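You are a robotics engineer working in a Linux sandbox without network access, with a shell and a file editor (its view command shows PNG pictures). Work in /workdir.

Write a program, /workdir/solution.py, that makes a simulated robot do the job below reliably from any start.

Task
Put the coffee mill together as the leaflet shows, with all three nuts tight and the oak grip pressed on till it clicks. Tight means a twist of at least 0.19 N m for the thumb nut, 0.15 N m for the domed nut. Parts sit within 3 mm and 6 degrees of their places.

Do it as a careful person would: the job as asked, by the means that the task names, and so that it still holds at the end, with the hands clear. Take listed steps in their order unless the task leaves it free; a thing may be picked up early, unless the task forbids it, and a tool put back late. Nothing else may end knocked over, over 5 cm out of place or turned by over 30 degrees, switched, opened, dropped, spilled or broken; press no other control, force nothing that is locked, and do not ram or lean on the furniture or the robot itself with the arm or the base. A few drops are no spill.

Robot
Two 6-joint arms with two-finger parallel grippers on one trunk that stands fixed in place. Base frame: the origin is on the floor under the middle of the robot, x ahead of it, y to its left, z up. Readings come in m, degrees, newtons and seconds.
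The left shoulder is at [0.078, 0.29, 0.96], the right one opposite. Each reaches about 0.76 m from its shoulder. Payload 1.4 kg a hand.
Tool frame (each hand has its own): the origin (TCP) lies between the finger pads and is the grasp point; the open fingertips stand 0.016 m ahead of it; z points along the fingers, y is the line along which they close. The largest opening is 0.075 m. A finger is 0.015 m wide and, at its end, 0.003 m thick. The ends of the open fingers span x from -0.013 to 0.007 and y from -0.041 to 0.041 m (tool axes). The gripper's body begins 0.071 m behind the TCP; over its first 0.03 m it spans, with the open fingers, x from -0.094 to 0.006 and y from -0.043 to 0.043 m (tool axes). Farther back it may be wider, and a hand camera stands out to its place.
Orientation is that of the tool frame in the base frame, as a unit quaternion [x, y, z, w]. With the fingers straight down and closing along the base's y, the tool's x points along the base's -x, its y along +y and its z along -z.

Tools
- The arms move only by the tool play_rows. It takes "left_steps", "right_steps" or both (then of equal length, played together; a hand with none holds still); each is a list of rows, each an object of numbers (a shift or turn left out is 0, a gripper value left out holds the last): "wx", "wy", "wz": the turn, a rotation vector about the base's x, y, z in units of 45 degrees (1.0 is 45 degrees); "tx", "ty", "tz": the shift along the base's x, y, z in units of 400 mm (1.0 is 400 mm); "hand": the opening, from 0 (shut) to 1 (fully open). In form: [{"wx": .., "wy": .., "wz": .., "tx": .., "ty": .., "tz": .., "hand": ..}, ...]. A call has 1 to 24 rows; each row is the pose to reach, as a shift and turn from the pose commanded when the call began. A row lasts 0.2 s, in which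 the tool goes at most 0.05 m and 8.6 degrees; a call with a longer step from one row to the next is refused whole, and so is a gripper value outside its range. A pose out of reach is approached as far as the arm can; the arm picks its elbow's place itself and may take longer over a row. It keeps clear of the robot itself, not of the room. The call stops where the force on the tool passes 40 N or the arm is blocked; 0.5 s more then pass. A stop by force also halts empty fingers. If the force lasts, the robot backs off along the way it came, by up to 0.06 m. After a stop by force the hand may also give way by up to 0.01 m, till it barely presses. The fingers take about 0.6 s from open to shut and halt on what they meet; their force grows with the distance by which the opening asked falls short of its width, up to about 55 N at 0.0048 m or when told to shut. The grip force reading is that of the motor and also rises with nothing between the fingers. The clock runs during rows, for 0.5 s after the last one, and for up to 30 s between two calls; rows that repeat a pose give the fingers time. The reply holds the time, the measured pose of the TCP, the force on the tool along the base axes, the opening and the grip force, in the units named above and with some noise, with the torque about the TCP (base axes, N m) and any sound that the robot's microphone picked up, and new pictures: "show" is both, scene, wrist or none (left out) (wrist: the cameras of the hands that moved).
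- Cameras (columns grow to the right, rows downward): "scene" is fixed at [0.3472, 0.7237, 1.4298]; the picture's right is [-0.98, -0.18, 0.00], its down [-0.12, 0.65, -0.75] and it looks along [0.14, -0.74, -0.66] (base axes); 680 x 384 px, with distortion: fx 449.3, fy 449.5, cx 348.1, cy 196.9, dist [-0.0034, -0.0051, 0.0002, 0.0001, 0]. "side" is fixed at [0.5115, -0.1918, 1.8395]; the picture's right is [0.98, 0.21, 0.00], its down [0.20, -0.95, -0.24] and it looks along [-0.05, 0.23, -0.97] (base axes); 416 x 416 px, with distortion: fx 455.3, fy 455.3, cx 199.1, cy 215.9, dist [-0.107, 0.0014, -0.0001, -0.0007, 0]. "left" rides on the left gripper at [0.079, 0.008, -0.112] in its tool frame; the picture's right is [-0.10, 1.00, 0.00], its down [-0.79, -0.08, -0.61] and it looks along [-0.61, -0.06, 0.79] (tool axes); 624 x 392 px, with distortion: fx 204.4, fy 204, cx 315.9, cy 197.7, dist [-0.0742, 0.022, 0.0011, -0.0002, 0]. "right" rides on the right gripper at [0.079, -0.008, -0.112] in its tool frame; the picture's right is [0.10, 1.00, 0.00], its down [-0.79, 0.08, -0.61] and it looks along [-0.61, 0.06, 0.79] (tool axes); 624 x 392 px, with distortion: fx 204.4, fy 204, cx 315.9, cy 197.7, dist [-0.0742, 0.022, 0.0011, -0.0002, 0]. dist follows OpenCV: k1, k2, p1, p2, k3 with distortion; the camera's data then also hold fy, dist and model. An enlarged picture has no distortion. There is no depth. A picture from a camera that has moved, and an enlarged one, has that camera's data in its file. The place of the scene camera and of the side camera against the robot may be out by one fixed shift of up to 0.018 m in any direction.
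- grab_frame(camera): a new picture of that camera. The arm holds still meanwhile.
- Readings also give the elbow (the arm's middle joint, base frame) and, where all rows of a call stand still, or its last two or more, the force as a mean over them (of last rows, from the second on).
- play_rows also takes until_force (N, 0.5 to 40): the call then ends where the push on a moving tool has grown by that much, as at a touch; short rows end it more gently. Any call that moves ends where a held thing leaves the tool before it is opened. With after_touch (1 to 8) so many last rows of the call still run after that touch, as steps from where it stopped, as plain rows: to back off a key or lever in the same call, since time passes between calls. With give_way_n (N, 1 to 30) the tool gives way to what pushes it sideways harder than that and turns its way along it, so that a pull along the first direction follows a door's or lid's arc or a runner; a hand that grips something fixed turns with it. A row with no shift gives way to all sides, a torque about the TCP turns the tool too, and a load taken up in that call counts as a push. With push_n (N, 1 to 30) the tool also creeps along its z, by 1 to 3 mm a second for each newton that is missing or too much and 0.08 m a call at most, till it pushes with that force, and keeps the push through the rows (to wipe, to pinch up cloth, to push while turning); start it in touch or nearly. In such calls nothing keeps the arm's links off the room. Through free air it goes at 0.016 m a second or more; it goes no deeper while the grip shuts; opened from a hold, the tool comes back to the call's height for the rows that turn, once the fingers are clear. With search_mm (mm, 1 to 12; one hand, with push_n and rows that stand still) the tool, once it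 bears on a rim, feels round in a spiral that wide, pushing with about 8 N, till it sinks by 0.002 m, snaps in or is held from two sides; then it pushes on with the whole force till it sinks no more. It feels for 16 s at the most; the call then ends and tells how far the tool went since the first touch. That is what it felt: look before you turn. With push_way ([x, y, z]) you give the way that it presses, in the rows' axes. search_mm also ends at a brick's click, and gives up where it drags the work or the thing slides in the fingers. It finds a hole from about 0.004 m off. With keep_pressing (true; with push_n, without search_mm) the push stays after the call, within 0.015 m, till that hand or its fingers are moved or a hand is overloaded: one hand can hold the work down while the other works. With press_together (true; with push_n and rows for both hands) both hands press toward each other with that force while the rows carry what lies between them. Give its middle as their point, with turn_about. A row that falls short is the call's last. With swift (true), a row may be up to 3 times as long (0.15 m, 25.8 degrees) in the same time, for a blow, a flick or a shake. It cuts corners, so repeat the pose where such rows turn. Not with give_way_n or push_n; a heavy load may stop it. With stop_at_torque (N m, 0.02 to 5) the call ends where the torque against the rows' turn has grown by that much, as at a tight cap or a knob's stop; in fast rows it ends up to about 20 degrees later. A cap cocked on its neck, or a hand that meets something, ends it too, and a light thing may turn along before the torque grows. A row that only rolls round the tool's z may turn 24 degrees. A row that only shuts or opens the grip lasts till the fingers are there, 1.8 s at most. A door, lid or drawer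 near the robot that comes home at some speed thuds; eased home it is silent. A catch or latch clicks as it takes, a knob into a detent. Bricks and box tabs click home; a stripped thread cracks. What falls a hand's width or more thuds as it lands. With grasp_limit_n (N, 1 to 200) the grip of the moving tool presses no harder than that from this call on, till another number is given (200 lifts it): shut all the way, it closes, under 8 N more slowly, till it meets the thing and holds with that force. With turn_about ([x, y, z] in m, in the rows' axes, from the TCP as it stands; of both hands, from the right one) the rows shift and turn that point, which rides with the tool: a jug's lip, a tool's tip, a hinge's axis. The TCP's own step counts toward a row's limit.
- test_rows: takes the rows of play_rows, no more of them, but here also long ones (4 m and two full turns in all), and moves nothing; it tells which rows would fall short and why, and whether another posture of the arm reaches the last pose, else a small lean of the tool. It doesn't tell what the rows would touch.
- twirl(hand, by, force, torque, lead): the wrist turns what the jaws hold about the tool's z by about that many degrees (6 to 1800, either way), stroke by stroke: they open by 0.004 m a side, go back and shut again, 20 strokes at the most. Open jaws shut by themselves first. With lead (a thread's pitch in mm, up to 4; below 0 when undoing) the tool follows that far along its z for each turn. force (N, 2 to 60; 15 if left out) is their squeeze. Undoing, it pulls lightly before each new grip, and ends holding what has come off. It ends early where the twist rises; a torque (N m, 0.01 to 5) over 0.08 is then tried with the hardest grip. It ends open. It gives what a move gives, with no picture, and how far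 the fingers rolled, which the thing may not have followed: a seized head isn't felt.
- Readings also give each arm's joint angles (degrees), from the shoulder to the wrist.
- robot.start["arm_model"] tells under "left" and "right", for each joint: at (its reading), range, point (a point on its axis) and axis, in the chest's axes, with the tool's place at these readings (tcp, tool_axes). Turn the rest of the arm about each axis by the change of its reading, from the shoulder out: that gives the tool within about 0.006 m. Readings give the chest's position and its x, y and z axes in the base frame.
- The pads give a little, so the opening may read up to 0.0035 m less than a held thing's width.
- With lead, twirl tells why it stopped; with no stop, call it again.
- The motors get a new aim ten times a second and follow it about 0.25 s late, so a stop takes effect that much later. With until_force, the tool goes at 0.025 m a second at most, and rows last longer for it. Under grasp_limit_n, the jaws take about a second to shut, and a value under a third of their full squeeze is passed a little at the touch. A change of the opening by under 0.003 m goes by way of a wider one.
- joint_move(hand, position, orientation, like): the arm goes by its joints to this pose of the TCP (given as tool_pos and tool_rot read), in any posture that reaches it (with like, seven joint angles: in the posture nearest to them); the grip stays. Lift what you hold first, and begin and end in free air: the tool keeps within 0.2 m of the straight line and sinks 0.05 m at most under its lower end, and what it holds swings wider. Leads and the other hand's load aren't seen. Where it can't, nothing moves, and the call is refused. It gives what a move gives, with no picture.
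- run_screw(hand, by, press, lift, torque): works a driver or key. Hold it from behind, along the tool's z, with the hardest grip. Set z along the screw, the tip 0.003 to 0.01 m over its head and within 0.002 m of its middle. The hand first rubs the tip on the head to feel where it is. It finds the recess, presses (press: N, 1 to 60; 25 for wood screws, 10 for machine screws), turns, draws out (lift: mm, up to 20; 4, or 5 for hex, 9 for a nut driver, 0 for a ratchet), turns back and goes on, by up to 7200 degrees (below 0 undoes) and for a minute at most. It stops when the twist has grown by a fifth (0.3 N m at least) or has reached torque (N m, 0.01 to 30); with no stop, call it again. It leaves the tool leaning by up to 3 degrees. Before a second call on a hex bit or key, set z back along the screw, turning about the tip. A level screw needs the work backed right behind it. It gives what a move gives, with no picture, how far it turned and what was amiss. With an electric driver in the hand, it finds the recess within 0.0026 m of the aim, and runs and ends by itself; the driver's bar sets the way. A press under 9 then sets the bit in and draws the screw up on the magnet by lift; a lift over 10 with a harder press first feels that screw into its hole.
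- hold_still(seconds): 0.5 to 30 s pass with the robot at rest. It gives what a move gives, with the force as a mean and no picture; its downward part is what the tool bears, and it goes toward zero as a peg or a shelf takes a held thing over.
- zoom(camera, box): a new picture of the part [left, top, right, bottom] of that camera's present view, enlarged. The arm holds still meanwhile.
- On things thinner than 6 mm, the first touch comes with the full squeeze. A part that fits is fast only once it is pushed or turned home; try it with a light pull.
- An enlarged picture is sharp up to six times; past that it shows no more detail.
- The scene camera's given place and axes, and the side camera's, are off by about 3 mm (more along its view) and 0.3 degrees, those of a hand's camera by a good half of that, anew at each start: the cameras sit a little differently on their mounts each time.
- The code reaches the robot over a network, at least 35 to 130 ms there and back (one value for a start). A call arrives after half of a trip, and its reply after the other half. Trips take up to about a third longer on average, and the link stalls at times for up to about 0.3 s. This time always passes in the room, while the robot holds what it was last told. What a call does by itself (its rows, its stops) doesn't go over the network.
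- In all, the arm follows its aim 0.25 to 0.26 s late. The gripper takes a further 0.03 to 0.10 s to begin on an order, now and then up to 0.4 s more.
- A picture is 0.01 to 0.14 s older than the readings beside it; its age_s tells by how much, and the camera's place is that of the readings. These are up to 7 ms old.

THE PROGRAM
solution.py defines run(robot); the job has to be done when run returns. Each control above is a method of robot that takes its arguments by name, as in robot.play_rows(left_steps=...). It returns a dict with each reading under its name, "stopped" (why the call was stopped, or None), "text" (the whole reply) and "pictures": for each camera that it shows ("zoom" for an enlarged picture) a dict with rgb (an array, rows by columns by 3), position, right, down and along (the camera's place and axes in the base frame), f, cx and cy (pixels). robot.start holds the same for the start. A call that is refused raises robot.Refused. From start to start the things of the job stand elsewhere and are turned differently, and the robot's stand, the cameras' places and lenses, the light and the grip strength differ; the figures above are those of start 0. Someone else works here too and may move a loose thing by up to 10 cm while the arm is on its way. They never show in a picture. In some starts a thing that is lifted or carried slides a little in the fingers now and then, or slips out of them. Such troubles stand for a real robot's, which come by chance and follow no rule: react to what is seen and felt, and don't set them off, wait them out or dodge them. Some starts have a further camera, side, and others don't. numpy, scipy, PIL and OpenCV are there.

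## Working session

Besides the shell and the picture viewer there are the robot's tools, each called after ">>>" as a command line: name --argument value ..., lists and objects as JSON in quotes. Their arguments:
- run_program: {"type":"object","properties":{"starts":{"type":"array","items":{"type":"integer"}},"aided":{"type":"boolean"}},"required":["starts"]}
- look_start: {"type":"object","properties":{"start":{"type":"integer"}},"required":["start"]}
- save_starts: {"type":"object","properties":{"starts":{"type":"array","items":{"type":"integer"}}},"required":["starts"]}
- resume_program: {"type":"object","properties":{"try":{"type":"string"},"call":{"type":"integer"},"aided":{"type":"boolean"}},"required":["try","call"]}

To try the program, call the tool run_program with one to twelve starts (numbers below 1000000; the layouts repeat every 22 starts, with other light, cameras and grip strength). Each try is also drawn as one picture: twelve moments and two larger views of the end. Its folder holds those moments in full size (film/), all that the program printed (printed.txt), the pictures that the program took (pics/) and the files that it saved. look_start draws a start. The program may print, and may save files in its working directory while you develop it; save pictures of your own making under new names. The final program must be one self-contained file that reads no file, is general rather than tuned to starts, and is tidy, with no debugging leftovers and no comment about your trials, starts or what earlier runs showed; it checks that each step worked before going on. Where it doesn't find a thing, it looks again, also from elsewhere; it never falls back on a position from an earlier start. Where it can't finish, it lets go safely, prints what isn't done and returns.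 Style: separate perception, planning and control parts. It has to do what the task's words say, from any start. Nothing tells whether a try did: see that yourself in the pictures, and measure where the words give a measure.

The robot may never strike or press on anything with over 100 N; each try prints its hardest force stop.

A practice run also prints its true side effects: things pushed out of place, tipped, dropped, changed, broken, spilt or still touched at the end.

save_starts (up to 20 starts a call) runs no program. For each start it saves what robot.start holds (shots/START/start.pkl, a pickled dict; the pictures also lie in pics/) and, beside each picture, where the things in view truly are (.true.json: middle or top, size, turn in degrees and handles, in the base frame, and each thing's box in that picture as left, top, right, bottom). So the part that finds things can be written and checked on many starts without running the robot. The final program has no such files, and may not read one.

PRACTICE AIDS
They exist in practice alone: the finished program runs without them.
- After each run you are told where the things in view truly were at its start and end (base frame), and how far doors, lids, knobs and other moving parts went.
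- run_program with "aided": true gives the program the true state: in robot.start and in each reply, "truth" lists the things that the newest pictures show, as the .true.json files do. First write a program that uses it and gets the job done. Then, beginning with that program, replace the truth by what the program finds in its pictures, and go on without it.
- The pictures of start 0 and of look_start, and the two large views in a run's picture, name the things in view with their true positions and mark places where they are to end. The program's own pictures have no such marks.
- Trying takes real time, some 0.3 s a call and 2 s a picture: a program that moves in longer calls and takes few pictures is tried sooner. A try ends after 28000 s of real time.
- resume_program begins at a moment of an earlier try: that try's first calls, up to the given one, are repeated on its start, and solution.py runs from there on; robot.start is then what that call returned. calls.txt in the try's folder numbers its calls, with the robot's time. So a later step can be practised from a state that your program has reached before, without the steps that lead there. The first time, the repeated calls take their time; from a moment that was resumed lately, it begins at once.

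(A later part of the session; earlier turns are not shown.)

```bash
cd /workdir; sed -n 330,602p src/i_skills.py
```

```text
            raise Trouble(f"the {thing.kind.name} is not in its place")
        self.scene.seated[seat] = thing

    def watch_square(self, arm):
        """See how the spindle's square stands."""
        spindle = self.scene.first(SPINDLE)
        top = Body(SPINDLE_TOP, spindle.pose)
        self.watch_mill(arm, 1)
        views = [view for view in (arm.look(surround([top], 0.008)), self.side_view(arm, top)) if view]
        turns = np.arange(0, 90, 7.5) * DEG
        fits = [[Fit([Body(SPINDLE_TOP, spindle.pose @ upright((0, 0, 0), turn))], spread(0.7, [0.5, 0.5, 0.5]),
                     self.scene.without(spindle)).locate(view) for view in views] for turn in turns]
        merits = np.array([np.mean([fit.quality for fit in pair]) for pair in fits])
        log('SQUARE', np.array([[fit.quality for fit in pair] for pair in fits]).T, (self.scene.box.pose.inv() @ spindle.pose).yaw / DEG)
        for view, fit in zip(views, fits[merits.argmax()]): trace(view, fit, 'square')
        if merits.max() > merits[0] + 0.04:
            spindle.pose = spindle.pose @ upright((0, 0, 0), turns[merits.argmax()])

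    def press(self, arm):
        """Press the load down till it is heard to click, or yields no more."""
        for _ in range(8):
            self.sink(arm, 0.003, 0.002)
            status(arm, f'press {self.height(arm.load) / MM:.1f}')
            if any(sound in arm.reply["text"] for sound in ("snap", "click")):
                return self.sink(arm, 0.003, 0.002)

    def inspect(self, arm, thing, place):
        """Measure how far a part lies from its place in the box's frame."""
        box, before = self.scene.box, self.scene.box.pose.inv() @ thing.pose
        self.watch_mill(arm, 2)
        thing.pose = box.pose @ before
        fits = []
        for shift in ([0.7, 0.7, 2], [2, 2, 10]):
            fits.append(self.sight_twice(arm, thing, spread(shift, [1, 5 if thing.kind is CRANK else 1, 3], thing.pose.R)))
            if fits[-1].quality > self.SURE:
                break
        fit = fits[-1] if fits[-1].quality > self.SURE else fits[0]
        if fit.quality < self.FAINT:
            raise Lost(thing)
        thing.pose = fit.pose
        miss = place.step_to(box.pose.inv() @ thing.pose)
        log('  SEATED', thing.kind.name, miss / np.repeat([MM, DEG], 3))
        return miss

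    def advance(self, arm, place, depths):
        """Carry the drawer on from a pose in the box's frame, step by step till it lags. Returns how far it got."""
        box, drawer = self.scene.box, arm.load
        for depth in depths:
            arm.line(box.pose @ place.moved([0, depth, 0]) @ arm.hold.inv(), pace=0.005)
            gone = box.pose.local(drawer.pose.p)[1] - place.p[1]
            status(arm, f'advance {depth / MM:.0f} rear {box.pose.local(drawer.pose(self.REAR)) / MM} front {box.pose.local(drawer.pose.p)[::2] / MM}')
            if gone < depth - 0.005:
                break
        return gone

    def slide_drawer(self, move):
        """Feel for the ledge of the box with the drawer's rear end, and slide it most of the way in just clear of that."""
        arm, drawer, box = move.arm, move.thing, self.scene.box
        out = Planner.DRAWER_OUT
        over = Pose(out.p + 0.005 * UP, rot_x(-0.7 * DEG))
        self.reach(arm, box.pose @ over.moved([0, -0.004, 0.025]) @ arm.hold.inv())
        self.check_load(arm)
        self.watch_mill(arm, 3)
        for rise in self.DRAWER_RISES:
            arm.line(box.pose @ over @ arm.hold.inv(), pace=0.007)
            self.watch_mill(arm, 1)
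            self.align(arm, over, 1.2 * MM, self.REAR)
            self.sink(arm, box.pose.local(drawer.pose(self.REAR))[2] - (LEDGE - 2.5) * MM, 0.003)
            status(arm, f'ledge {box.pose.local(drawer.pose(self.REAR)) / MM}')
            ledge = np.clip(box.pose.local(drawer.pose(self.REAR))[2], (LEDGE - 1) * MM, (LEDGE + 1.5) * MM)
            gone = self.advance(arm, Pose([*out.p[:2], ledge + rise]), np.array([0, 5, 11, 18, 28, 42, 60, 83]) * MM)
            if gone > 0.035:
                break
            self.check_load(arm)
        else:
            self.planner.shunned.append((arm, box.pose @ Planner.DRAWER_IN @ arm.hold.inv()))
            arm.line(box.pose @ over @ arm.hold.inv(), box.pose @ over.moved([0, -0.004, 0.01]) @ arm.hold.inv(), pace=0.007)
            raise Trouble("the drawer does not enter the box")
        self.watch_mill(arm, 2)
        self.let_go(arm, drawer, move.grasp.width + 8 * MM, -0.05 * arm.tool.R[:, 2])
        drawer.pose = box.pose @ Pose([0, box.pose.local(drawer.pose.p)[1], out.p[2]])
        self.scene.seated[SEATS[0]] = drawer

    def push_drawer(self, drawer):
        """Push the drawer home by its knob, each time a little harder."""
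        box, home = self.scene.box, SEATS[0].pose
        for beyond in (0.014, 0.02, 0.026, 0.032):
            clear = home.p[1] - box.pose.local(drawer.pose.p)[1] + 0.012
            move = self.planner.pushing(box.pose, self.planner.relief(drawer), clear)
            arm = move.arm
            if not arm:
                raise Trouble("no arm can push the drawer home")

            def at(out, up=0.0):
                return box.pose @ home.moved([0, -out, up]) @ move.grasp.tool

            self.reach(arm, at(clear, 0.05), 0)
            self.watch_mill(arm, 2)
            arm.line(at(clear), pace=0.012)
            arm.line(at(-beyond), pace=0.005, touching=True)
            status(arm, 'pushed')
            drawer.pose = box.pose @ home
            arm.line(at(0.012), at(0.012, 0.05), pace=0.015)
            self.watch_mill(arm, 3)
            fit = self.sight(arm, [drawer], spread([0.7, 5, 0.7], 0.3, box.pose.R), 0.01)
            log('  DRAWER', home.step_to(box.pose.inv() @ fit.pose)[:3] / MM)
            if fit.quality > self.FAINT:
                drawer.pose = fit.pose
                if box.pose.local(drawer.pose.p)[1] > home.p[1] - 1.6 * MM:
                    return
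        raise Trouble("the drawer is not home")

    # ---- Screwing ----

    def wind(self, arm, nut, azimuths):
        """Turn a nut through the azimuths with a light grip. Returns whether it met a twist."""
        foot = nut.pose.p
        arm.line(turning(foot, azimuths[0]), pace=0.01)
        arm.grip(0, 15)
        way = [turning(foot - 0.6 * MM * UP * k / len(azimuths), azimuth) for k, azimuth in enumerate(azimuths)]
        stop = arm.line(*way[1:], pace=0.08, swift=True, touching=True, stop_at_torque=0.12)
        status(arm, f'wound {self.height(nut) / MM:.1f} twist {arm.twist}')
        return bool(stop) or arm.twist > 0.15

    def wind_back(self, arm, foot, azimuths, to=None):
        """Open the fingers round a nut with its foot there, and turn them to one of the azimuths, as a rule the first."""
        arm.grip(0.036)
        ends = wrap(np.array([azimuth_of(arm.tool), azimuths[0] if to is None else to]) - azimuths.mean()) + azimuths.mean()
        arm.lose_aim()
        if arm.line(*[turning(foot, a) for a in np.linspace(*ends, 10)], pace=0.13, swift=True):
            raise Trouble(f"the {arm.side} hand does not get round the nut")

    def tighten(self, arm, nut, azimuths, twist):
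        """Turn on in small steps with the hardest grip. Returns whether the twist was reached."""
        arm.line(turning(nut.pose.p, azimuths[0]), pace=0.01)
        arm.grip(0)
        turned, strained, firm = 0.0, 0.0, 0
        while turned < azimuths[0] - azimuths[-1] and strained < 25 * DEG and firm < 2:
            step = (1.5 if arm.twist > 0.18 else 3) * DEG
            turned, strained = turned + step, strained + step * (arm.twist > 0.23)
            arm.line(turning(nut.pose.p, azimuths[0] - turned), touching=True, rest=3)
            log('  twist', arm.twist, 'lag', arm.tool.step_to(arm.wanted)[5] / DEG, 'turned', turned / DEG)
            firm = firm + 1 if arm.twist > twist else 0
            if turned > 40 * DEG and arm.twist < 0.1:
                return False
        return firm > 1 or strained >= 25 * DEG

    def watch_nut(self, arm, nut):
        """See the mill, and how far down its thread the nut has got."""
        view = self.watch_mill(arm, 1.5)
        nut.pose = self.sight(arm, [nut], spread([0.1, 0.1, 1], 0.1, self.scene.box.pose.R), 0, view).pose

    def crank_at(self, turn, droop=0.0):
        return self.scene.box.pose @ Pose([0, 0, SHOULDER * MM], rot_z(turn) @ rot_y(droop))

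    def watch_crank(self, arm):
        """See the mill, and which way its crank points. Returns the crank's turn in the box's frame."""
        crank, box = self.scene.first(CRANK), self.scene.box
        view = self.watch_mill(arm, 2, np.array([self.crank_at(a)([0.1, 0, 0.03]) for a in range(6)]))
        others = [thing for thing in self.scene.without(crank) if thing.kind is not GRIP]
        fits = [Fit([Body(crank.shape, self.crank_at(turn, droop))], spread(0.7, [0.5, 0.5, 3]), others).refine([view], 6, 3)
                for turn, droop in np.array([*product(range(0, 360, 4), (0, 8))]) * DEG]
        fit = max(fits, key=lambda fit: fit.quality * min(fit.shown, 60))
        trace(view, fit, 'crank')
        if fit.quality < self.SURE:
            raise Trouble("the crank is not to be seen on the spindle")
        turn = (box.pose.inv() @ fit.pose).yaw
        change = self.crank_at(turn) @ crank.pose.inv()
        for thing in self.scene.mill:
            if thing.kind in (CRANK, GRIP):
                thing.pose = change @ thing.pose
        return turn

    def watch_pin(self, arm):
        """See where the tip of the crank's pin, or the grip on it, is in the box's frame."""
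        end, box = self.scene.seated.get(SEATS[-1]) or self.scene.first(CRANK), self.scene.box
        if end.kind is CRANK:
            end.pose = self.crank_at((box.pose.inv() @ end.pose).yaw)
        fit = self.sight_twice(arm, end, spread(0.7, [0.5, 0.5, 2]) if end.kind is CRANK else spread([3, 3, 1], 0.5))
        if fit.quality > self.SURE:
            end.pose = fit.pose
        log('  pin', box.pose.local(end.pose([PIN * MM * (end.kind is CRANK), 0, 0.034])) / MM)
        return box.pose.local(end.pose([PIN * MM, 0, 0.034] if end.kind is CRANK else end.shape.centre))

    def hover(self, nut):
        """Bring a hand over a nut. Returns the arm, and the azimuths through which it can turn there."""
        arm, azimuths = self.planner.stroke(nut.pose.moved(0.002 * UP), self.planner.relief(nut))
        if len(azimuths) < 7:
            raise Trouble(f"no arm can turn the {nut.kind.name}")
        log('HOVER', arm.side, azimuths[[0, -1]] / DEG)
        self.reach(arm, self.planner.over_nut(arm, nut, azimuths), 0.036)
        self.watch_mill(arm, 3)
        return arm, azimuths

    def descend(self, arm, nut):
        arm.line(turning(nut.pose.p, azimuth_of(arm.tool)), pace=0.01)

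    def rise(self, arm, nut, azimuths):
        over = self.planner.over_nut(arm, nut, azimuths)
        self.wind_back(arm, nut.pose.p, azimuths, azimuth_of(over))
        arm.line(over, pace=0.015)

    def screw(self, nut, seat):
        """Run a nut down and tighten it. For the domed nut, the other hand keeps the crank from turning."""
        arm, azimuths = self.hover(nut)
        holder = self.idle(arm)
        self.descend(arm, nut)
        if nut.kind is DOME:
            azimuths = self.brace(holder, arm, azimuths)
        self.wind_back(arm, nut.pose.p, azimuths)
        for _ in range(500 // len(azimuths)):
            self.watch_nut(arm, nut)
            stiff = self.wind(arm, nut, azimuths)
            self.wind_back(arm, nut.pose.p, azimuths)
            if stiff:
                self.watch_nut(arm, nut)
                if self.height(nut) < seat.pose.p[2] + 3.5 * MM:
                    tight = self.tighten(arm, nut, azimuths, seat.twist)
                    self.wind_back(arm, nut.pose.p, azimuths)
                    if tight:
                        break
        else:
            raise Trouble(f"the {nut.kind.name} does not get tight")
        self.watch_nut(arm, nut)
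        log('  TIGHT', self.height(nut) / MM)
        if nut.kind is DOME:
            holder.lose_aim()
            holder.line(holder.tool.moved(-0.06 * holder.tool.R[:, 2]), pace=0.015)
            self.park(holder)
        self.rise(arm, nut, azimuths)
        if nut.kind is DOME:
            self.watch_crank(arm)

    def brace(self, arm, turner, azimuths):
        """Put an arm's shut fingers in the crank's way. Returns the azimuths left to the turning hand."""
        self.watch_crank(turner)
        move, left = self.planner.bracing(arm, turner, azimuths)
        if not move.arm:
            raise Trouble("no hand can hold the crank")
        log('BRACE', move.cost, move.end.p, move.end.R[:, 2], move.end.R[:, 0], left[[0, -1]] / DEG)
        place = self.scene.box.pose.inv() @ move.end
        self.planner.shunned.append((arm, move.end))
        self.wind_back(turner, self.scene.first(DOME).pose.p, azimuths, left[len(left) // 2])
        mill = self.scene.box.pose
        self.travel(arm, arm.calibration.joints(move.end.moved(-0.06 * move.end.R[:, 2])), 0)
        self.watch_mill(arm, 3)
        arm.settle(self.scene.box.pose @ place, 2 * MM, 0.012)
        status(arm, 'braced')
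        self.scene.move_mill(mill)
        return left

    def set_crank(self, within):
        """Turn the tight domed nut, and the crank with it, till the crank points along the bridge to within an angle."""
        nut, end = self.scene.first(DOME), self.scene.seated.get(SEATS[-1]) or self.scene.first(CRANK)
        if abs(np.arctan2(*self.scene.box.pose.local(end.centre)[1::-1])) < within:
            return
        arm, azimuths = self.hover(nut)
        for attempt in range(8):
            turn = self.watch_crank(arm)
            if abs(turn) < 20 * DEG and end.kind is GRIP:
                turn = np.arctan2(*self.watch_pin(arm)[1::-1])
            log('  crank at', turn / DEG)
            if abs(turn) < within + attempt * 0.15 * DEG:
                return
            turn = min(turn % (2 * np.pi), azimuths[0] - azimuths[-1]) if abs(turn) > 20 * DEG else turn
            first = azimuths.mean() + turn / 2
            self.park(self.idle(arm))
            self.descend(arm, nut)
            self.wind_back(arm, nut.pose.p, azimuths, first)
            arm.grip(0, 15)
            arm.line(*[turning(nut.pose.p, first - a) for a in np.linspace(0, turn, 10)[1:]], pace=0.03, touching=True)
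            self.rise(arm, nut, azimuths)
        raise Trouble("the crank does not stay along the bridge")
```

```bash
cd /workdir; sed -n 1,420p src/g_plan.py
```

```text
from f_detect import *


# ======================================================================================
# Planning
# ======================================================================================

SPARE = 12 * MM
NEVER = np.inf
PARK = (-35, -5, 88, 82, 0, 0)


@cache
def hand_skin(opening_mm):
    parts = [*gripper(Pose(), opening_mm * MM), Body(CAMERA, Pose())]
    return np.concatenate([body.pose(body.shape.skin) for body in parts])


class Relief:
    """How high things stand over each cell of the table, widened by a tight and by a loose margin."""

    def __init__(self, scene, bodies):
        self.heights = raise_heights(scene.strange.copy(), bodies)
        self.tight, self.loose = cv2.dilate(self.heights, disc(1)), cv2.dilate(self.heights, disc(5))

    def room(self, points):
        """The least height of the points above the tight relief, and above what the loose one adds to the table."""
        cells = FLOOR.index(points)
        loose = self.loose[cells]
        return (points[:, 2] - self.tight[cells]).min(), np.where(loose > TABLE + MM, points[:, 2] - loose, 1).min()

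    def heightened(self, rise):
        """The same with everything on the table taller by the rise."""
        other = copy(self)
        other.tight, other.loose = (heights + rise * (heights > TABLE + MM) for heights in (self.tight, self.loose))
        return other

    def hides(self, point, eye):
        ray = np.linspace(point, eye, 30)
        return (ray[:, 2] < self.heights[FLOOR.index(ray)]).any()


def limbs(arm, q):
    """Points along the underside of the forearm and the wrist."""
    _, points, axes = arm.model.chain(q + arm.calibration.bend(q))
    line = np.concatenate([np.linspace(points[2], points[3], 16), np.linspace(points[3], points[4], 6)])
    return arm.calibration.foot(np.concatenate([line + k * axes[2] - 0.045 * UP for k in (-0.035, -0.012, 0.012, 0.035)]))


def figure(arm, q, opening_mm):
    """Points over an arm's hand, and along the middle of its links."""
    joints = arm.model.chain(q)[1][1:5]
    return KDTree(arm.calibration.tool(q)(hand_skin(opening_mm)[::2])), KDTree(np.linspace(joints[:-1], joints[1:], 12).reshape(-1, 3))


def apart(one, other):
    """Whether two such figures keep clear of each other."""
    return not any(a.count_neighbors(b, least) for (a, b), least in zip(product(one, other), (0.025, 0.065, 0.065, 0.115)))


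def posture(arm, tool):
    """The joints for a tool pose and the cost of that posture."""
    q = arm.calibration.joints(tool)
    if q is None:
        return None, NEVER
    margin = np.minimum(q - arm.model.low, arm.model.high - q).min() / DEG
    if margin < 2.5 or q[2] < 19 * DEG:
        return None, NEVER
    return q, 0.4 * np.exp(-margin / 4) + max(0.0, 1 - q[2] / (55 * DEG)) ** 2 * 4 + 0.03 * q[5] ** 2


def rate(arm, tool, opening, relief, shifts=()):
    """The cost of having the hand at a pose, from which it must also reach by the shifts."""
    q, cost = posture(arm, tool)
    for shift in shifts:
        if cost < NEVER:
            cost += 0.5 * posture(arm, tool.moved(shift))[1]
    if cost == NEVER:
        return NEVER
    tight, loose = relief.room(np.r_[tool(hand_skin(round(opening / MM))), limbs(arm, q)])
    return NEVER if tight < MM else cost + 0.8 * np.clip(1 - loose / (8 * MM), 0, 1)


def standoff(body, tool):
    """The shift back along the fingers that takes them clear above a body."""
    rise = body.pose(body.shape.corners)[:, 2].max() - tool([0, 0, 0.017])[2] + 0.018
    return -tool.R[:, 2] * np.clip(rise / max(-tool.R[2, 2], 0.5), 0.04, 0.1)


def clasps(thing):
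    """Rough grasps across a thing that is off its foot, with the fingers closing level where it is narrowest."""
    grasps, azimuths = [], np.arange(0, 180, 3)
    skin = thing.pose(thing.shape.skin) / MM
    for middle, depth in product(thing.pose(thing.kind.middles) / MM if thing.kind.upset(thing.pose) else (), (8, 1)):
        low = max(middle[2] - depth, TABLE / MM + 2.5)
        turned = [(skin[skin[:, 2] > low] - middle) @ rot_z(azimuth * DEG) for azimuth in azimuths]
        spans = np.array([np.percentile(np.r_[0, points[np.abs(points[:, 0]) < 8, 1]], (0, 100)) for points in turned])
        widths = np.ptp(spans, axis=1)
        for k in [widths.argmin()] if thing.kind.turns > 2 else range(widths.argmin() % 10, len(azimuths), 10):
            if widths[k] < widths.min() + 1 < 62:
                x, y, _ = middle + spans[k].mean() * heading((azimuths[k] + 90) * DEG)
                grasps += pinches((x, y, low), widths[k], azimuths[k] + np.array(ALONG), (-40, -20, 0, 20, 40, 50), cost=0.8 - depth / 20)
    return [Grasp(thing.pose.inv() @ grasp.tool, grasp.width, grasp.cost, rough=True) for grasp in grasps]


def lifted(arm, q, level, skin):
    """Joints on the way from q until the skin lies above the level: straight up, then by shoulder and elbow."""
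    path, tool = [q], arm.calibration.tool(q)
    straight = True
    while arm.calibration.tool(path[-1])(skin)[:, 2].min() < level and len(path) < 40:
        higher = posture(arm, tool.moved(UP * 0.015 * len(path)))[0] if straight else None
        straight = higher is not None and higher[2] > 32 * DEG
        rearing = np.clip(np.array([-15, 70]) * DEG - path[-1][1:3], -2.5 * DEG, 1.5 * DEG)
        path.append(higher if straight else path[-1] + np.r_[0, rearing, 0, 0, 0])
    return path


def route(arm, goal, opening, relief, load, least):
    """Joints on a low way that takes the hand, and the load's points in its frame, clear over everything."""
    skin = hand_skin(round(opening / MM))
    skin = skin if load is None else np.r_[skin, load]
    for level in TABLE + np.arange(least, 0.34, 0.03):
        up, down = lifted(arm, arm.q, level, skin), lifted(arm, goal, level, skin)
        across = arm.between(up[-1], down[-1], 0.012)
        for i, q in enumerate(across):
            tight, loose = relief.room(np.r_[arm.calibration.tool(q)(skin), limbs(arm, q)])
            if min(tight, loose) < (0.014 if 0 < i < len(across) - 2 else 0.006):
                break
        else:
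            return up[:0:-2][::-1] + down[:0:-2] + [goal]
    raise Trouble("the arm finds no free way")


def turning(foot, azimuth):
    """The tool's pose round a nut with its foot there."""
    return Pose(foot + 0.0195 * UP, tool_turn(azimuth))


def azimuth_of(tool):
    return np.arctan2(*-tool.R[1::-1, 0])


def longest_run(flags):
    """The slice of the longest unbroken row of true flags."""
    runs = ndimage.find_objects(ndimage.label(flags)[0])
    return max((run for run, in runs), key=lambda run: run.stop - run.start, default=slice(0, 0))


class Move:
    """An arm takes a thing by a grasp at one of its like poses and brings it to an end pose.

    With a grasp of no width, it draws the thing there under a fingertip."""

    def __init__(self, cost=NEVER, arm=None, thing=None, grasp=None, start=None, end=None):
        self.cost, self.arm, self.thing, self.grasp, self.start, self.end = cost, arm, thing, grasp, start, end


def cheapest(moves):
    return min((move for move in moves if move.cost < NEVER), key=lambda move: move.cost, default=Move())


class Planner:
    """Chooses arms, grasps and places."""

    LANE, TAKEN = 1, 2
    DRAWER_OUT, DRAWER_IN = Pose([0, -0.1855, LEDGE * MM]), Pose([0, -0.102, LEDGE * MM])

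    def __init__(self, scene, arms):
        self.scene, self.arms = scene, arms
        self.shunned, self.site = [], None
        self.reserved = np.zeros(FLOOR.shape, np.uint8)

    def relief(self, *left_out):
        return Relief(self.scene, self.scene.without(*left_out))

    def fixed(self):
        """The things that cannot be put aside."""
        return [thing for thing in self.scene.things if thing in self.scene.mill or thing.kind in (RACK, SPINDLE)]

    def box_site(self):
        return self.site or self.scene.box.pose

    def seat_of(self, thing):
        return next(seat for seat in SEATS if seat.kind is thing.kind and seat not in self.scene.seated)

    def later(self, thing, crowded):
        """The relief when a thing's turn comes, with or without the loose parts that are still there then."""
        turn = max(k for k, seat in enumerate(SEATS) if seat.kind is thing.kind)
        fitted = [seat for seat in SEATS[:turn] if seat.kind is not thing.kind]
        mill = [Body(BOX.shape, self.box_site())] + [Body(seat.kind.shape, self.box_site() @ seat.pose) for seat in fitted]
        left = [other for other in self.scene.loose() if other is not thing and all(other.kind is not seat.kind for seat in fitted)]
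        return Relief(self.scene, mill + [other for other in left if crowded or other.kind in (RACK, SPINDLE)])

    def dislike(self, arm, tool):
        """How often an arm has failed near this pose."""
        return sum(other is arm and norm(tool.p - pose.p) < 0.02 and np.abs(tool.R - pose.R).max() < 0.2 for other, pose in self.shunned)

    def taking(self, arm, thing, grasp, pose, relief):
        """The best of the like poses at which to take or leave a thing that stands at the pose."""
        moves, most_slant = [], 0.3 if thing.kind is HOPPER or thing.kind.turns == Kind.ROUND and not grasp.rough else 0.55
        for like in thing.kind.alike(pose):
            tool = like @ grasp.tool
            slant = max(abs(tool.R[2, 1]) - (0.55 if thing.kind is HOPPER else 0.13), 0)
            if tool.R[2, 2] < -0.4 and slant < most_slant:
                shifts = standoff(Body(thing.shape, pose), tool), 0.03 * UP
                cost = rate(arm, tool, grasp.width + SPARE, relief, shifts) + 1.2 * (1 + tool.R[2, 2]) + 4 * slant
                if cost < NEVER:
                    blind = relief.hides(pose(thing.shape.centre), tool(arm.calibration.given_mount.p) + shifts[0] / 2)
                    moves.append(Move(cost + grasp.cost + blind + self.dislike(arm, tool), arm, thing, grasp, like))
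        return cheapest(moves)

    def takings(self, thing, relief):
        if any(0.007 < other.pose.p[2] - thing.pose.p[2] < 0.03 and norm((other.centre - thing.centre)[:2]) < thing.shape.radius
               for other in self.scene.loose() if other.shape.radius < 0.025 > thing.shape.radius - 0.01):
            return []
        moves = [self.taking(arm, thing, grasp, thing.pose, relief) for grasp in thing.kind.grasps + clasps(thing) for arm in self.arms]
        return sorted((move for move in moves if move.cost < NEVER), key=lambda move: move.cost)

    def places(self, seat, box):
        """The upright like poses of a seat. The crank goes on as the spindle's square stands."""
        if seat.kind is CRANK and SEATS[2] in self.scene.seated:
            return SPINDLE.alike(box @ seat.pose @ upright((0, 0, 0), (self.scene.box.pose.inv() @ self.scene.first(SPINDLE).pose).yaw))
        return seat.kind.alike(box @ seat.pose)[:seat.kind.turns]

    def seating(self, arm, grasp, seat, relief, box):
        """The best of the like poses at which to leave a part in its seat."""
        if seat.kind is DRAWER:
            tool = box @ self.DRAWER_IN @ grasp.tool
            out = box.R @ (self.DRAWER_OUT.p - self.DRAWER_IN.p)
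            cost = rate(arm, tool, grasp.width + 8 * MM, relief, [-0.05 * tool.R[:, 2], out + 0.03 * UP])
            if cost < NEVER:
                cost += rate(arm, tool.moved(out), grasp.width, relief) / 2 + 3 * (1 + tool.R[2, 2]) + self.dislike(arm, tool)
            return Move(cost, arm, grasp=grasp, end=box @ self.DRAWER_IN)
        moves = []
        for like in self.places(seat, box):
            tool = like.moved((seat.rest - seat.pose.p[2]) * UP) @ grasp.tool
            if tool.R[2, 2] > -0.4:
                continue
            rise = (seat.over + 0.014 - seat.rest) * UP
            cost = rate(arm, tool, grasp.width + 8 * MM, relief, [rise, standoff(Body(seat.kind.shape, like), tool)])
            moves.append(Move(2 * cost + 3 * (1 + tool.R[2, 2]) + self.dislike(arm, tool), arm, grasp=grasp, end=like))
        return cheapest(moves)

    def seatings(self, seat, relief, box=None):
        moves = [self.seating(arm, grasp, seat, relief, box or self.scene.box.pose)
                 for arm in self.arms for grasp in seat.kind.grasps if not grasp.rough]
        return sorted((move for move in moves if move.cost < NEVER), key=lambda move: move.cost)

    def direct(self, thing, pose, seatings, relief):
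        """The best move that brings a thing from the pose into its seat without putting it down."""
        best = Move()
        for seating in seatings:
            if seating.cost >= best.cost:
                break
            move = self.taking(seating.arm, thing, seating.grasp, pose, relief)
            move.cost, move.end = move.cost + seating.cost, seating.end
            best = cheapest([best, move])
        return best

    def space(self, relief, reserved=0):
        """How far each cell lies from anything that stands on the table, from its edge, or from reserved cells."""
        free = self.scene.top & (relief.heights < TABLE + MM) & (reserved == 0)
        return cv2.distanceTransform(free.astype(np.uint8), cv2.DIST_L2, 5) * FLOOR.cell

    def spots(self, thing, rests, relief, reserved, toward):
        """Free places on the table for a thing, the handiest first: the poses that it may have at each."""
        space = self.space(relief, reserved)
        edge = cv2.distanceTransform(self.scene.top.astype(np.uint8), cv2.DIST_L2, 5) * FLOOR.cell
        half = np.ptp(rests[-1](thing.shape.corners), axis=0)[:2] / 2
        rows, columns = np.mgrid[:FLOOR.shape[0]:8, :FLOOR.shape[1]:8].reshape(2, -1)
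        places, gap = FLOOR.place(rows, columns), space[rows, columns] - half.min()
        away = np.linalg.norm(places - toward.model.base[:2], axis=1)
        liking = (np.abs(away - 0.36) / 0.1 + np.linalg.norm(places - thing.pose.p[:2], axis=1) / 0.25
                  + np.exp(-(gap - half.max() + half.min()) / 0.03) + 3 * np.exp(-(edge[rows, columns] - half.min()) / 0.04))
        chosen = []
        for i in np.argsort(liking):
            if gap[i] < 0.012 or places[i, 0] < 0.2 or any(norm(places[i] - other) < 0.04 for other in chosen):
                continue
            poses = [upright([*places[i], TABLE], yaw) @ rest for rest in rests
                     for yaw in np.arange(0, 2 * np.pi / (1 if rest.tilt else thing.kind.turns) - 1e-6, np.pi / 6)]
            poses = [pose for pose in poses if space[FLOOR.index(pose(thing.shape.skin[::3]))].min() > 0.01]
            if poses:
                chosen.append(places[i])
                yield poses

    def onward(self, thing, pose, seatings, later):
        """The cost of seating a thing from a pose; where that takes further moves, a guess."""
        cost = self.direct(thing, pose, seatings[:12], later).cost
        if pose.tilt < 0.1 or thing.kind is SPINDLE:
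            return min(cost, 8 + 10 * norm(pose.p[:2] - seatings[0].arm.model.base[:2]))
        raising = [grasp for grasp in thing.kind.grasps if grasp.tool.R[2, 2] < -0.6]
        return min(cost, 20, 12 + cheapest(self.taking(arm, thing, grasp, pose, later) for arm in self.arms for grasp in raising).cost)

    def staging(self, thing, takings, relief, reserved=0, drop=2 * MM):
        """The best move that puts a thing down elsewhere, counting the cost of seating it from there."""
        if not takings:
            return Move()
        later = self.later(thing, True)
        seatings = self.seatings(self.seat_of(thing), self.later(thing, False), self.box_site()) or takings
        standing, *fallen = thing.kind.rests
        rests = fallen if thing.kind is SPINDLE else [standing] + (fallen + thing.kind.poises) * thing.kind.upset(thing.pose)
        rests = [rest for rest in rests if any((like @ taking.grasp.tool).R[2, 2] < -0.4 for taking in takings for like in thing.kind.alike(rest))]
        best, tried = Move(), 0
        reserved = (reserved | self.reserved) & (self.TAKEN if thing.kind is DRAWER else self.TAKEN | self.LANE)
        for poses in islice(self.spots(thing, rests, relief, reserved, seatings[0].arm), 60 * bool(rests)):
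            for pose in poses:
                first = Move()
                for taking in takings:
                    if taking.cost < first.cost:
                        leaving = self.taking(taking.arm, thing, taking.grasp, pose.moved(drop * UP), relief)
                        first = cheapest([first, Move(taking.cost + leaving.cost, taking.arm, thing, taking.grasp, taking.start, leaving.start)])
                if first.cost < best.cost:
                    onward = self.onward(thing, pose, seatings, later)
                    idle = onward > 8 and first.arm.load is None and norm(pose(thing.shape.centre) - thing.centre) < 0.04
                    first.cost += NEVER if idle else onward
                    best = cheapest([best, first])
            tried += best.cost < NEVER
            if tried > (3 if best.cost < 8 else 12):
                break
        return best

    def strokes(self, thing, relief):
        """The free shifts of a thing over the table, each with whether it can be grasped there."""
        skin, strokes = thing.pose(thing.shape.skin[::2]), []
        space = cv2.distanceTransform((relief.heights < skin[:, 2].min() + MM).astype(np.uint8), cv2.DIST_L2, 5) * FLOOR.cell
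        for way, length in product(np.arange(0, 360, 15) * DEG, (0.03, 0.055, 0.08)):
            shift = length * heading(way)
            if min(space[FLOOR.index(skin + share * shift)].min() for share in (0.3, 0.6, 1)) > 0.003:
                strokes.append((shift, any(self.taking(arm, thing, grasp, thing.pose.moved(shift), relief).cost < 4
                                           for grasp in thing.kind.grasps for arm in self.arms)))
        return strokes

    def handiest(self, thing, strokes, inward):
        """The few best of the strokes with their costs. They must make a thing graspable, or bring a far one inward."""
        options = []
        for shift, graspable in strokes:
            askew = np.arccos(np.clip(unit(shift) @ unit(inward), -1, 1))
            if graspable or askew < 48 * DEG and norm(inward) > 0.55:
                off = 1 - self.scene.top[FLOOR.index(thing.pose(thing.shape.skin) + shift)].mean()
                options.append((2.5 - 20 * max(shift @ unit(inward), 0) + min(2 * askew ** 2, 1.5) + 3 * off - 0.7 * graspable, shift))
        return sorted(options, key=lambda option: option[0])[:10]

    @staticmethod
    def bearings(thing, hold, shift):
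        """Where a fingertip may bear on a thing to shift it, with the costs: behind its edge or, if it is light, on its top."""
        along, across, up = ((thing.pose(thing.shape.skin) - hold) @ rot_z(np.arctan2(-shift[1], -shift[0]))).T
        edge = along[(np.abs(across) < 0.007) & (up > -0.005)].max(initial=0)
        return [(hold - (edge + 0.007) * unit(shift), 0)] + [(hold, 1)] * (thing.kind not in HOLDS)

    def raking(self, thing, relief):
        """The best stroke by which a fingertip, pressed on a thing, draws it to a handier place."""
        top = thing.pose(thing.shape.skin)[:, 2].max()
        holds = thing.pose(np.array(HOLDS[thing.kind]) * MM) if thing.kind in HOLDS else [[*thing.centre[:2], top]]
        tips = np.array([(x, y, 0.016) for x in (-0.007, 0.0055) for y in (-0.003, 0.003)])
        best, strokes = Move(), self.strokes(thing, relief)
        for (relief, risk), arm, hold in product(((relief.heightened(0.01), 0), (relief.heightened(0.003), 0.7)), self.arms, np.array(holds)):
            inward = (arm.model.base - hold) * [1, 1, 0]
            out = np.arctan2(*-inward[1::-1])
            for cost, shift in self.handiest(thing, strokes, inward):
                for (point, dislike), aside, lean, roll in product(self.bearings(thing, hold, shift), (0, -12, 12, -24, 24),
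                                                                   range(30, 73, 4), (-100, -75, 75, 100)):
                    total = cost + dislike + risk + (lean + abs(aside)) * DEG + 3 * norm(inward)
                    if total < best.cost:
                        R = tool_turn(out + aside * DEG, lean * DEG) @ rot_z(roll * DEG)
                        tool = Pose(point - R @ tips[(tips @ R[2]).argmin()], R)
                        total += self.dislike(arm, tool) + rate(arm, tool, 0, relief, [0.025 * UP, 0.003 * heading(out)]) / 2
                        if total < best.cost and all(rate(arm, tool.moved(share * shift), 0, relief) < NEVER for share in (1, 0.5)):
                            best = Move(total, arm, thing, Grasp(thing.pose.inv() @ tool, 0), thing.pose, thing.pose.moved(shift))
        return best

    def shifting(self, thing, relief, reserved=0):
        """The best move that carries a thing to a handier place."""
        takings = self.takings(thing, relief)
        moves = (self.staging(thing, takings, relief, reserved, drop) for drop in (0.002, 0.008)[:1 + thing.kind.upset(thing.pose)])
        return next((move for move in moves if move.arm), Move())

    def setting_down(self, arm):
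        """The best way to be rid of what an arm holds."""
        held = Move(0, arm, arm.load, Grasp(arm.hold.inv(), arm.opening + MM, rough=True))
        moves = (self.staging(arm.load, [held], self.relief(arm.load), drop=drop) for drop in (0.002, 0.008, 0.02))
        return next((move for move in moves if move.arm), Move())

    def trace(self, move):
        """The cells that the hand needs low over the table to start a move, and that a drawn thing passes."""
        cells = np.zeros(FLOOR.shape, np.uint8)
        for pose in (move.start, move.end) if move.grasp.width == 0 else (move.start,):
            points = (pose @ move.grasp.tool)(hand_skin(round((move.grasp.width + SPARE) / MM)))
            cells[FLOOR.index(points[points[:, 2] < TABLE + 0.052])] = self.TAKEN
            FLOOR.paint(cells, np.r_[move.start(move.thing.shape.corners), pose(move.thing.shape.corners)], self.TAKEN)
        return cv2.dilate(cells, disc(4))

    def next_move(self, seat):
        """The move that brings a part nearer to this seat, and whether it ends there."""
        things = self.scene.loose(seat.kind)
        seatings = self.seatings(seat, self.relief(*things))
        if not seatings:
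            raise Trouble(f"no arm reaches the place of the {seat.kind.name}")
        reliefs = [self.relief(thing) for thing in things]
        move = cheapest(self.direct(thing, thing.pose, seatings, relief) for thing, relief in zip(things, reliefs))
        if move.cost > seatings[0].cost + (NEVER if move.arm and seat.kind is SPINDLE else 2.5):
            other = cheapest(self.shifting(thing, relief) for thing, relief in zip(things, reliefs))
            if other.cost + 1.5 < move.cost:
                return other, False
        return move, True

    def lookout(self, arm, busy):
        """Joints from which an arm's camera sees the mill from the side, clear of the busy arm."""
        mill = self.scene.box.pose.p
        taken = np.linspace(busy.model.base, mill, 10)
        best = NEVER, None
        for azimuth in range(PARK[0], 51, 5):
            wrist = arm.model.chain(arm.station([azimuth, *PARK[1:]]))[1][4] - 0.04 * UP
            facing = np.arctan2(*(mill - wrist)[1::-1])
            apart = np.linalg.norm((taken - wrist)[:, :2], axis=1)
            for aside in range(-30, 31, 15):
                q, cost = posture(arm, Pose(wrist, tool_turn(facing + aside * DEG, 48 * DEG)) @ Pose(arm.model.TOOL))
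                cost += abs(aside) / 60 + abs(apart[-1] - 0.48) / 0.05 + max(0.0, 0.33 - apart.min()) / 0.01
                best = min(best, (cost, q), key=lambda option: option[0])
        return best[1]
```

```bash
cd /workdir; sed -n 1,135p src/c_parts.py; cat src/d_vision.py | sed -n 60,227p
```

```text
from b_shapes import *


# ======================================================================================
# The parts of the mill (mm; each origin lies at the middle of the foot)
# ======================================================================================

TABLE = 0.74
LEDGE, LINTEL, POCKET, LID, STUD_TIP = 13.4, 55.3, 78.2, 87.5, 152.8
STUDS = (-54, 54)
PIN = 87.3


def box_shape():
    shape = Shape().block((-73.8, 73.8), (-77, 73.8), (0, LEDGE), 0.7, 0.5, 0.4).block((-45, 45), (55, 65), (LEDGE, LINTEL))
    shape.frame((-65, 65), (-65, 65), LID).circle(24.35, LID).circle(4.15, POCKET + 0.7)
    shape.turned([(34.5, LID, 0), (24.35, LID, 0), (24.35, POCKET, 0), (0, POCKET, 0)])
    shape.line([(-45, -65, LEDGE), (-45, -65, LINTEL), (45, -65, LINTEL), (45, -65, LEDGE)], 0.7)
    shape.line([(x, y, LEDGE) for x, y in ((-45, -65), (-65, -65), (-65, 65), (65, 65), (65, -65), (45, -65))], 0.3)
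    shape.line([(x, -65.4, z) for x, z in ((-28, 67), (28, 67), (28, 82.1), (-28, 82.1), (-28, 67))])
    for k in (-1, 1):
        shape.block((45 * k, 65 * k), (-65, 65), (LEDGE, LINTEL))
        shape.block((25.3 * k, 65 * k), (-65, 65), (LINTEL, LID)).block((-65, 65), (25.3 * k, 65 * k), (LINTEL, LID))
        for y in (-65, 65):
            shape.line([(65 * k, y, LEDGE), (65 * k, y, LID)], 0.7)
        shape.line([(x, y * k, LID) for x, y in ((-4.5, 24.3), (-4.5, 29.4), (4.5, 29.4), (4.5, 24.3))], 1, 1)
        shape.frame((-10.7, 10.7), (11.6 * k, 17.2 * k), POCKET + 0.7, 1, 2)
    for x in STUDS:
        shape.turned([(2.8, LID, 0), (2.8, 138, 1), (3, 138.1, 0), (3, 151.1, 0), (2, STUD_TIP, 1), (0, STUD_TIP, 0)], (x, 0), 1)
    return shape


def drawer_shape():
    shape = Shape().block((-50, 50), (-7.5, 0), (0, 46), 1, 0.5, 0.5).block((-37.7, 37.7), (0, 115.6), (0, 4.5))
    shape.block((-37.7, 37.7), (0, 7.1), (0, 40.1)).block((-37.7, 37.7), (109.7, 116.1), (0, 40.1))
    shape.frame((-37.7, 37.7), (7.1, 109.7), 40.1, 0.8).frame((-37.7, 37.7), (7.1, 109.7), 4.5, 0.2)
    shape.line([(-40, 116.2, 40.1), (40, 116.2, 40.1)], 0.7).line([(-40, 117.1, 0), (40, 117.1, 0)], 0.3)
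    for k in (-1, 1):
        shape.block((37.7 * k, 44.7 * k), (0, 115.6), (0, 40.1))
        shape.line([(44.7 * k, 0, 40.1), (44.7 * k, 111, 40.1)]).line([(44.7 * k, 0, 0), (44.7 * k, 111, 0)], 0.5)
    knob = Shape().turned([(0, 0, 0), (3.75, 0, 0), (3.75, 7.6, 0)], outline=1)
    knob.turned([(0, 7.6, 0), (8.5, 7.6, 1), (8.5, 18.9, 0.7), (5, 21.8, 0.5), (0, 21.8, 0)], outline=1)
    return shape.attach(knob, Pose(np.array([0, -7.5, 22]) * MM, rot_x(np.pi / 2)))


def ring_shape():
    shape = Shape().turned([(15.95, 0, 0.7), (21.1, 0, 0.2), (24.03, 1.95, 0.3), (24.03, 19.1, 1), (23, 20.1, 0.4),
                            (20.42, 20.1, 1), (15.95, 0, 0)])
    for k in (-1, 1):
        shape.block((-3.95, 3.95), (23.6 * k, 28.7 * k), (2, 8.4))
        for z, weight in ((8.4, 1), (2, 0.5)):
            shape.line([(x, y * k, z) for x, y in ((-3.95, 23.7), (-3.95, 28.7), (3.95, 28.7), (3.95, 23.7))], weight, 1)
        for x in (-3.95, 3.95):
            shape.line([(x, 28.7 * k, 2), (x, 28.7 * k, 8.4)], 0.7, 1).line([(x, 23.7 * k, 2), (x, 23.7 * k, 8.4)], 0.5, 1)
    return shape


def tube(radius, bore, height, chamfer):
    return Shape().turned([(bore, 0, 0.3), (radius - 0.3, 0, 0.6), (radius, 0.4, 0), (radius, height - chamfer, 0.5),
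                           (radius - 0.6, height, 1), (bore, height, 1), (bore, 0, 0)])


def spindle_shape():
    shape = Shape().turned([(0, 0, 0), (2.5, 0, 0), (4.05, 2, 0), (4.05, 15.8, 0), (14.35, 15.8, 0.7), (8.05, 35.6, 0.7), (0, 35.6, 0)], outline=1)
    shape.turned([(6, 35.6, 0.5), (6, 122.2, 0.5), (5.5, 122.7, 0.5), (0, 122.7, 0)], outline=1)
    return with_square(shape)


def with_square(shape):
    shape.block((-3.4, 3.4), (-3.4, 3.4), (122.7, 132.2), 1, 1, 0.5)
    return shape.turned([(2.95, 132.2, 0), (2.95, 143.8, 0), (2, 145, 0.7), (0, 145, 0)], outline=1)


class Grasp:
    """The tool's pose in a part's frame, the width between the fingers, and how little it is liked.

    A rough grasp serves to move a part about the table, but not to fit it."""

    def __init__(self, tool, width, cost=0.0, rough=False):
        self.tool, self.width, self.cost, self.rough = tool, width, cost, rough


def pinches(tips, width, azimuths=(0,), leans=range(-30, 51, 10), slant=0, cost=0.0, rough=False):
    """Grasps whose fingertips reach down to a point (mm, degrees)."""
    grasps = []
    for azimuth in azimuths:
        R = rot_x(slant * DEG) @ tool_turn(azimuth * DEG)
        for lean in np.array(leans) * DEG:
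            pad = np.array(tips) - R[:, 2] * (7 * np.cos(lean) + 6 * abs(np.sin(lean)))
            grasps.append(Grasp(Pose(pad * MM, R @ rot_y(-lean)) @ Pose([0, 0, -10 * MM]), width * MM, cost, rough))
    return grasps


def flat_pinches(low, width):
    """Grasps across a disc; the last one serves to lay it flat when it stands on its edge."""
    return pinches((0, 0, low), width) + pinches((0, 0, low), width, leans=[-40], rough=True)


class Kind:
    """A sort of part. It looks the same in so many turns about its axis, and is held with a squeeze (N).

    Its rests are the usual ways in which it lies on a level plane, the first one on its foot. Its poises are further
    ways, in which it is put down to be turned over. Round its middles (mm) it can be grasped however it lies."""

    ROUND = 24

    def __init__(self, name, shape, grasps=(), turns=ROUND, squeeze=20, count=1, reversible=False, poises=(), middles=()):
        self.name, self.shape, self.grasps = name, shape, list(grasps)
        self.turns, self.squeeze, self.count, self.middles = turns, squeeze, count, np.reshape(middles, (-1, 3)) * MM
        self.rests, self.poises = [self.resting(np.eye(3))], [self.resting(R) for R in poises]
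        self.likes = [upright((0, 0, 0), 2 * np.pi * k / turns) for k in range(turns)]
        if reversible:
            self.likes += [Pose(2 * shape.centre * UP, rot_x(np.pi)) @ like for like in self.likes]

    def alike(self, pose):
        return [pose @ like for like in self.likes]

    def resting(self, R):
        return Pose([*-(R @ self.shape.centre)[:2], -(self.shape.corners @ R[2]).min()], R)

    def may_lie(self, R, point, width, leans=range(-40, 51, 10)):
        """Add a rest, and grasps across it round a point of the part (mm)."""
        rest = self.resting(R)
        x, y, z = rest(np.array(point) * MM) / MM
        self.rests.append(rest)
        self.grasps += [Grasp(rest.inv() @ grasp.tool, grasp.width, 0.3)
                        for grasp in pinches((x, y, max(z - 8, 2.5)), width, ALONG, leans)]

    def settled(self, pose, level=TABLE):
        """The pose nearest to this one in which the part rests on a level."""
        up = max((rest.R[2] @ like.R for rest in self.rests + self.poises for like in self.likes), key=lambda up: up @ pose.R[2])
        R = pose.R @ Rotation.align_vectors([pose.R[2]], [up])[0].as_matrix()
        return self.resting(R).moved([*pose(self.shape.centre)[:2], level])

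    def unrest(self, pose):
        return self.f / depth * (self.pose.R.T[:2] - c[:, :2, None] / depth * self.pose.R.T[2])

    def sees(self, points, bodies):
        seen = self.inside(self.project(points), 2)
        for body in [*self.riders, *bodies]:
            if seen.any():
                seen[seen] = ~body.shape.hides(body.pose.local(points[seen]), body.pose.local(self.pose.p))
        return seen

    def sample(self, pixels):
        pixels = pixels.astype(np.float32)
        return cv2.remap(self.rgb.astype(np.float32), pixels[..., 0], pixels[..., 1], cv2.INTER_CUBIC,
                         borderMode=cv2.BORDER_REPLICATE)

    @cached_property
    def field(self):
        return edge_field(self.rgb)


def edge_field(rgb):
    """The strength of the edges, levelled off, times the cosine and sine of twice their direction."""
    image = cv2.GaussianBlur(rgb.astype(np.float32), (0, 0), 0.7)
    gx, gy = cv2.Sobel(image, -1, 1, 0, scale=1 / 8), cv2.Sobel(image, -1, 0, 1, scale=1 / 8)
    add = np.ones((1, 3), np.float32)
    c, s = cv2.transform(gx * gx - gy * gy, add), cv2.transform(2 * gx * gy, add)
    return np.dstack([c, s]) / (cv2.magnitude(c, s) + 60)[..., None]


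def splat(pixels, values, size):
    """An image with the values spread at the pixels."""
    image = np.zeros((size[1] + 1, size[0] + 1, values.shape[1]), np.float32)
    low = np.floor(pixels).astype(int)
    for step in ((0, 0), (0, 1), (1, 0), (1, 1)):
        share = np.prod(1 - np.abs(pixels - low - step), axis=1)
        np.add.at(image, (low[:, 1] + step[1], low[:, 0] + step[0]), values * share[:, None])
    return image


class Outline:
    """The edge points of some bodies that a view shows."""

    def __init__(self, bodies, view, others=()):
        rows = np.concatenate([body.contour(view.pose.p) for body in bodies])
        rows = rows[view.sees(rows[:, :3], [*bodies, *others])]
        self.points, self.pixels, self.flow = rows[:, :3], view.project(rows[:, :3]), view.flow(rows[:, :3])
        along = np.einsum("nij,nj->ni", self.flow, rows[:, 3:6])
        length = np.linalg.norm(along, axis=1) / np.maximum(np.linalg.norm(self.flow, axis=(1, 2)), 1e-9)
        self.weight = rows[:, 6] * np.clip(2 * length, 0, 1)
        self.tangent = unit(along)
        self.normal = self.tangent[:, ::-1] * [1, -1]

    def template(self):
        x, y = self.normal.T
        return np.c_[x * x - y * y, 2 * x * y] * (self.weight / self.weight.sum())[:, None]

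    def jacobian(self, pivot):
        """How far each point moves across its edge with a shift, and a turn about the pivot."""
        across = np.einsum("ni,nij->nj", self.normal, self.flow)
        return np.c_[across, np.cross(self.points - pivot, across)]

    def peaks(self, view, reach):
        """Places and strengths of the edges that the picture shows across each point."""
        steps = np.arange(-reach - 1, reach + 1.1, 0.5)
        across = self.pixels[:, None] + steps[:, None] * self.normal[:, None]
        strips = view.sample(np.concatenate([across + k * self.tangent[:, None] for k in (-1.2, 0, 1.2)], 1))
        profile = strips.reshape(len(across), 3, len(steps), 3).mean(1)
        rise = np.linalg.norm(profile[:, 2:] - profile[:, :-2], axis=2)
        before, here, after = rise[:, :-2], rise[:, 1:-1], rise[:, 2:]
        peak = (here >= before) & (here > after)
        place = steps[2:-2] + 0.25 * (after - before) / np.maximum(2 * here - before - after, 1e-6)
        return np.where(peak, place, 1e3), np.where(peak, here ** 2 / (here ** 2 + 8.0 ** 2), 0)


def spread(shift, turn, R=np.eye(3), lever=(0, 0, 0)):
    """Covariance of a pose from its errors along (mm) and about (degrees) axes R, from which it lies at the lever."""
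    cov = np.zeros((6, 6))
    cov[:3, :3] = R @ np.diag((np.ones(3) * shift * MM) ** 2) @ R.T
    cov[3:, 3:] = R @ np.diag((np.ones(3) * turn * DEG) ** 2) @ R.T
    return carry(lever) @ cov @ carry(lever).T


class Fit:
    """The pose of a group of bodies, drawn from a first guess towards the edges in pictures.

    The quality is the share of the expected edges that were met."""

    def __init__(self, bodies, cov, others=()):
        self.guess = self.pose = bodies[0].pose
        self.members = [(body.shape, self.pose.inv() @ body.pose) for body in bodies]
        self.prior, self.cov, self.others = cov, cov, others
        self.quality = self.shown = 0.0

    @property
    def bodies(self):
        return [Body(shape, self.pose @ pose) for shape, pose in self.members]

    def slide(self, view):
        """Shift the outline over the picture to where it matches best."""
        outline = Outline(self.bodies, view, self.others)
        if outline.weight.sum() < 3:
            return self
        flow = view.flow(outline.points.mean(0)[None])[0]
        cov = flow @ self.prior[:3, :3] @ flow.T
        reach = int(3 * np.sqrt(np.linalg.eigvalsh(cov)[-1])) + 2
        low = np.floor(outline.pixels.min(0)).astype(int)
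        size = np.ceil(outline.pixels.max(0)).astype(int) - low + 1
        field = cv2.copyMakeBorder(view.field, reach, reach + 2, reach, reach + 2, cv2.BORDER_CONSTANT)
        field = field[low[1]:low[1] + size[1] + 1 + 2 * reach, low[0]:low[0] + size[0] + 1 + 2 * reach]
        score = cv2.matchTemplate(field, splat(outline.pixels - low, outline.template(), size), cv2.TM_CCORR)
        shifts = np.dstack(np.meshgrid(*[np.arange(-reach, reach + 1)] * 2))
        score = score - 0.008 * np.einsum("yxi,ij,yxj->yx", shifts, np.linalg.inv(cov + np.eye(2)), shifts)
        best = shifts[np.unravel_index(score.argmax(), score.shape)]
        self.pose = self.pose.moved(self.prior[:3, :3] @ flow.T @ np.linalg.solve(cov, best))
        return self

    def refine(self, views, reach=4, rounds=2):
        stiffness = np.linalg.inv(self.prior)
        for slack in np.geomspace(reach / 2, 0.9, rounds):
            outlines = [(Outline(self.bodies, view, self.others), view) for view in views]
            outlines = [(o, view) for o, view in outlines if o.weight.sum() > 2]
            if not outlines:
                self.quality = self.shown = 0.0
                return self
            J = np.concatenate([o.jacobian(self.pose.p) for o, _ in outlines])
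            weight = np.concatenate([o.weight for o, _ in outlines])
            place, strength = (np.concatenate(x) for x in zip(*[o.peaks(view, reach) for o, view in outlines]))
            trust = weight / weight.sum() * min(weight.sum(), 40) / 0.3 ** 2
            gone, step, rows = self.guess.step_to(self.pose), np.zeros(6), np.arange(len(J))
            for width in np.geomspace(slack, max(slack / 2, 0.7), 5):
                pull = strength / (1 + ((place - (J @ step)[:, None]) / width) ** 2) ** 2
                chosen = pull.argmax(1)
                w = trust * pull[rows, chosen]
                H = J.T * w @ J + stiffness
                step = np.linalg.solve(H, J.T @ (w * place[rows, chosen]) - stiffness @ gone)
            met = (strength * np.exp(-0.5 * (place - (J @ step)[:, None]) ** 2)).max(1)
            self.pose, self.cov = self.pose.nudged(step), np.linalg.inv(H)
            self.quality, self.shown = float(met @ weight / weight.sum()), float(weight.sum())
        return self

    @property
    def merit(self):
        gone = self.guess.step_to(self.pose)
        return self.quality - 0.004 * gone @ np.linalg.solve(self.prior, gone)

    def starts(self, scale):
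        """Turns away from the guess that the prior allows and that would lead to other edges."""
        radius = self.bodies[0].shape.radius
        sizes, axes = np.linalg.eigh(self.prior[3:, 3:])
        steps = [np.zeros(6)]
        for size, axis in zip(np.sqrt(sizes), axes.T):
            count = min(int(size * radius * scale / 1.5), 4)
            steps += [self.prior[:, 3:] @ axis / size * 2 * k / max(count, 1.3) for k in range(-count, count + 1) if k]
        return steps

    def locate(self, view):
        """Search a coarse copy of the picture, then refine in ever finer ones. Returns the best fit."""
        first = self.bodies[0]
        k = int(np.clip(first.shape.radius * view.scale(first.centre) / 35, 1, 4))
        levels = [view.shrunk(level) for level in sorted({k, max(k // 2, 1), 1}, reverse=True)]
        fits = []
        for step in self.starts(levels[0].scale(first.centre)):
            fit = copy(self)
            fit.pose = self.pose.nudged(step)
            fit.slide(levels[0])
            for level in levels:
                fit.refine([level])
            fits.append(fit)
        return max(fits, key=lambda fit: fit.merit)
```

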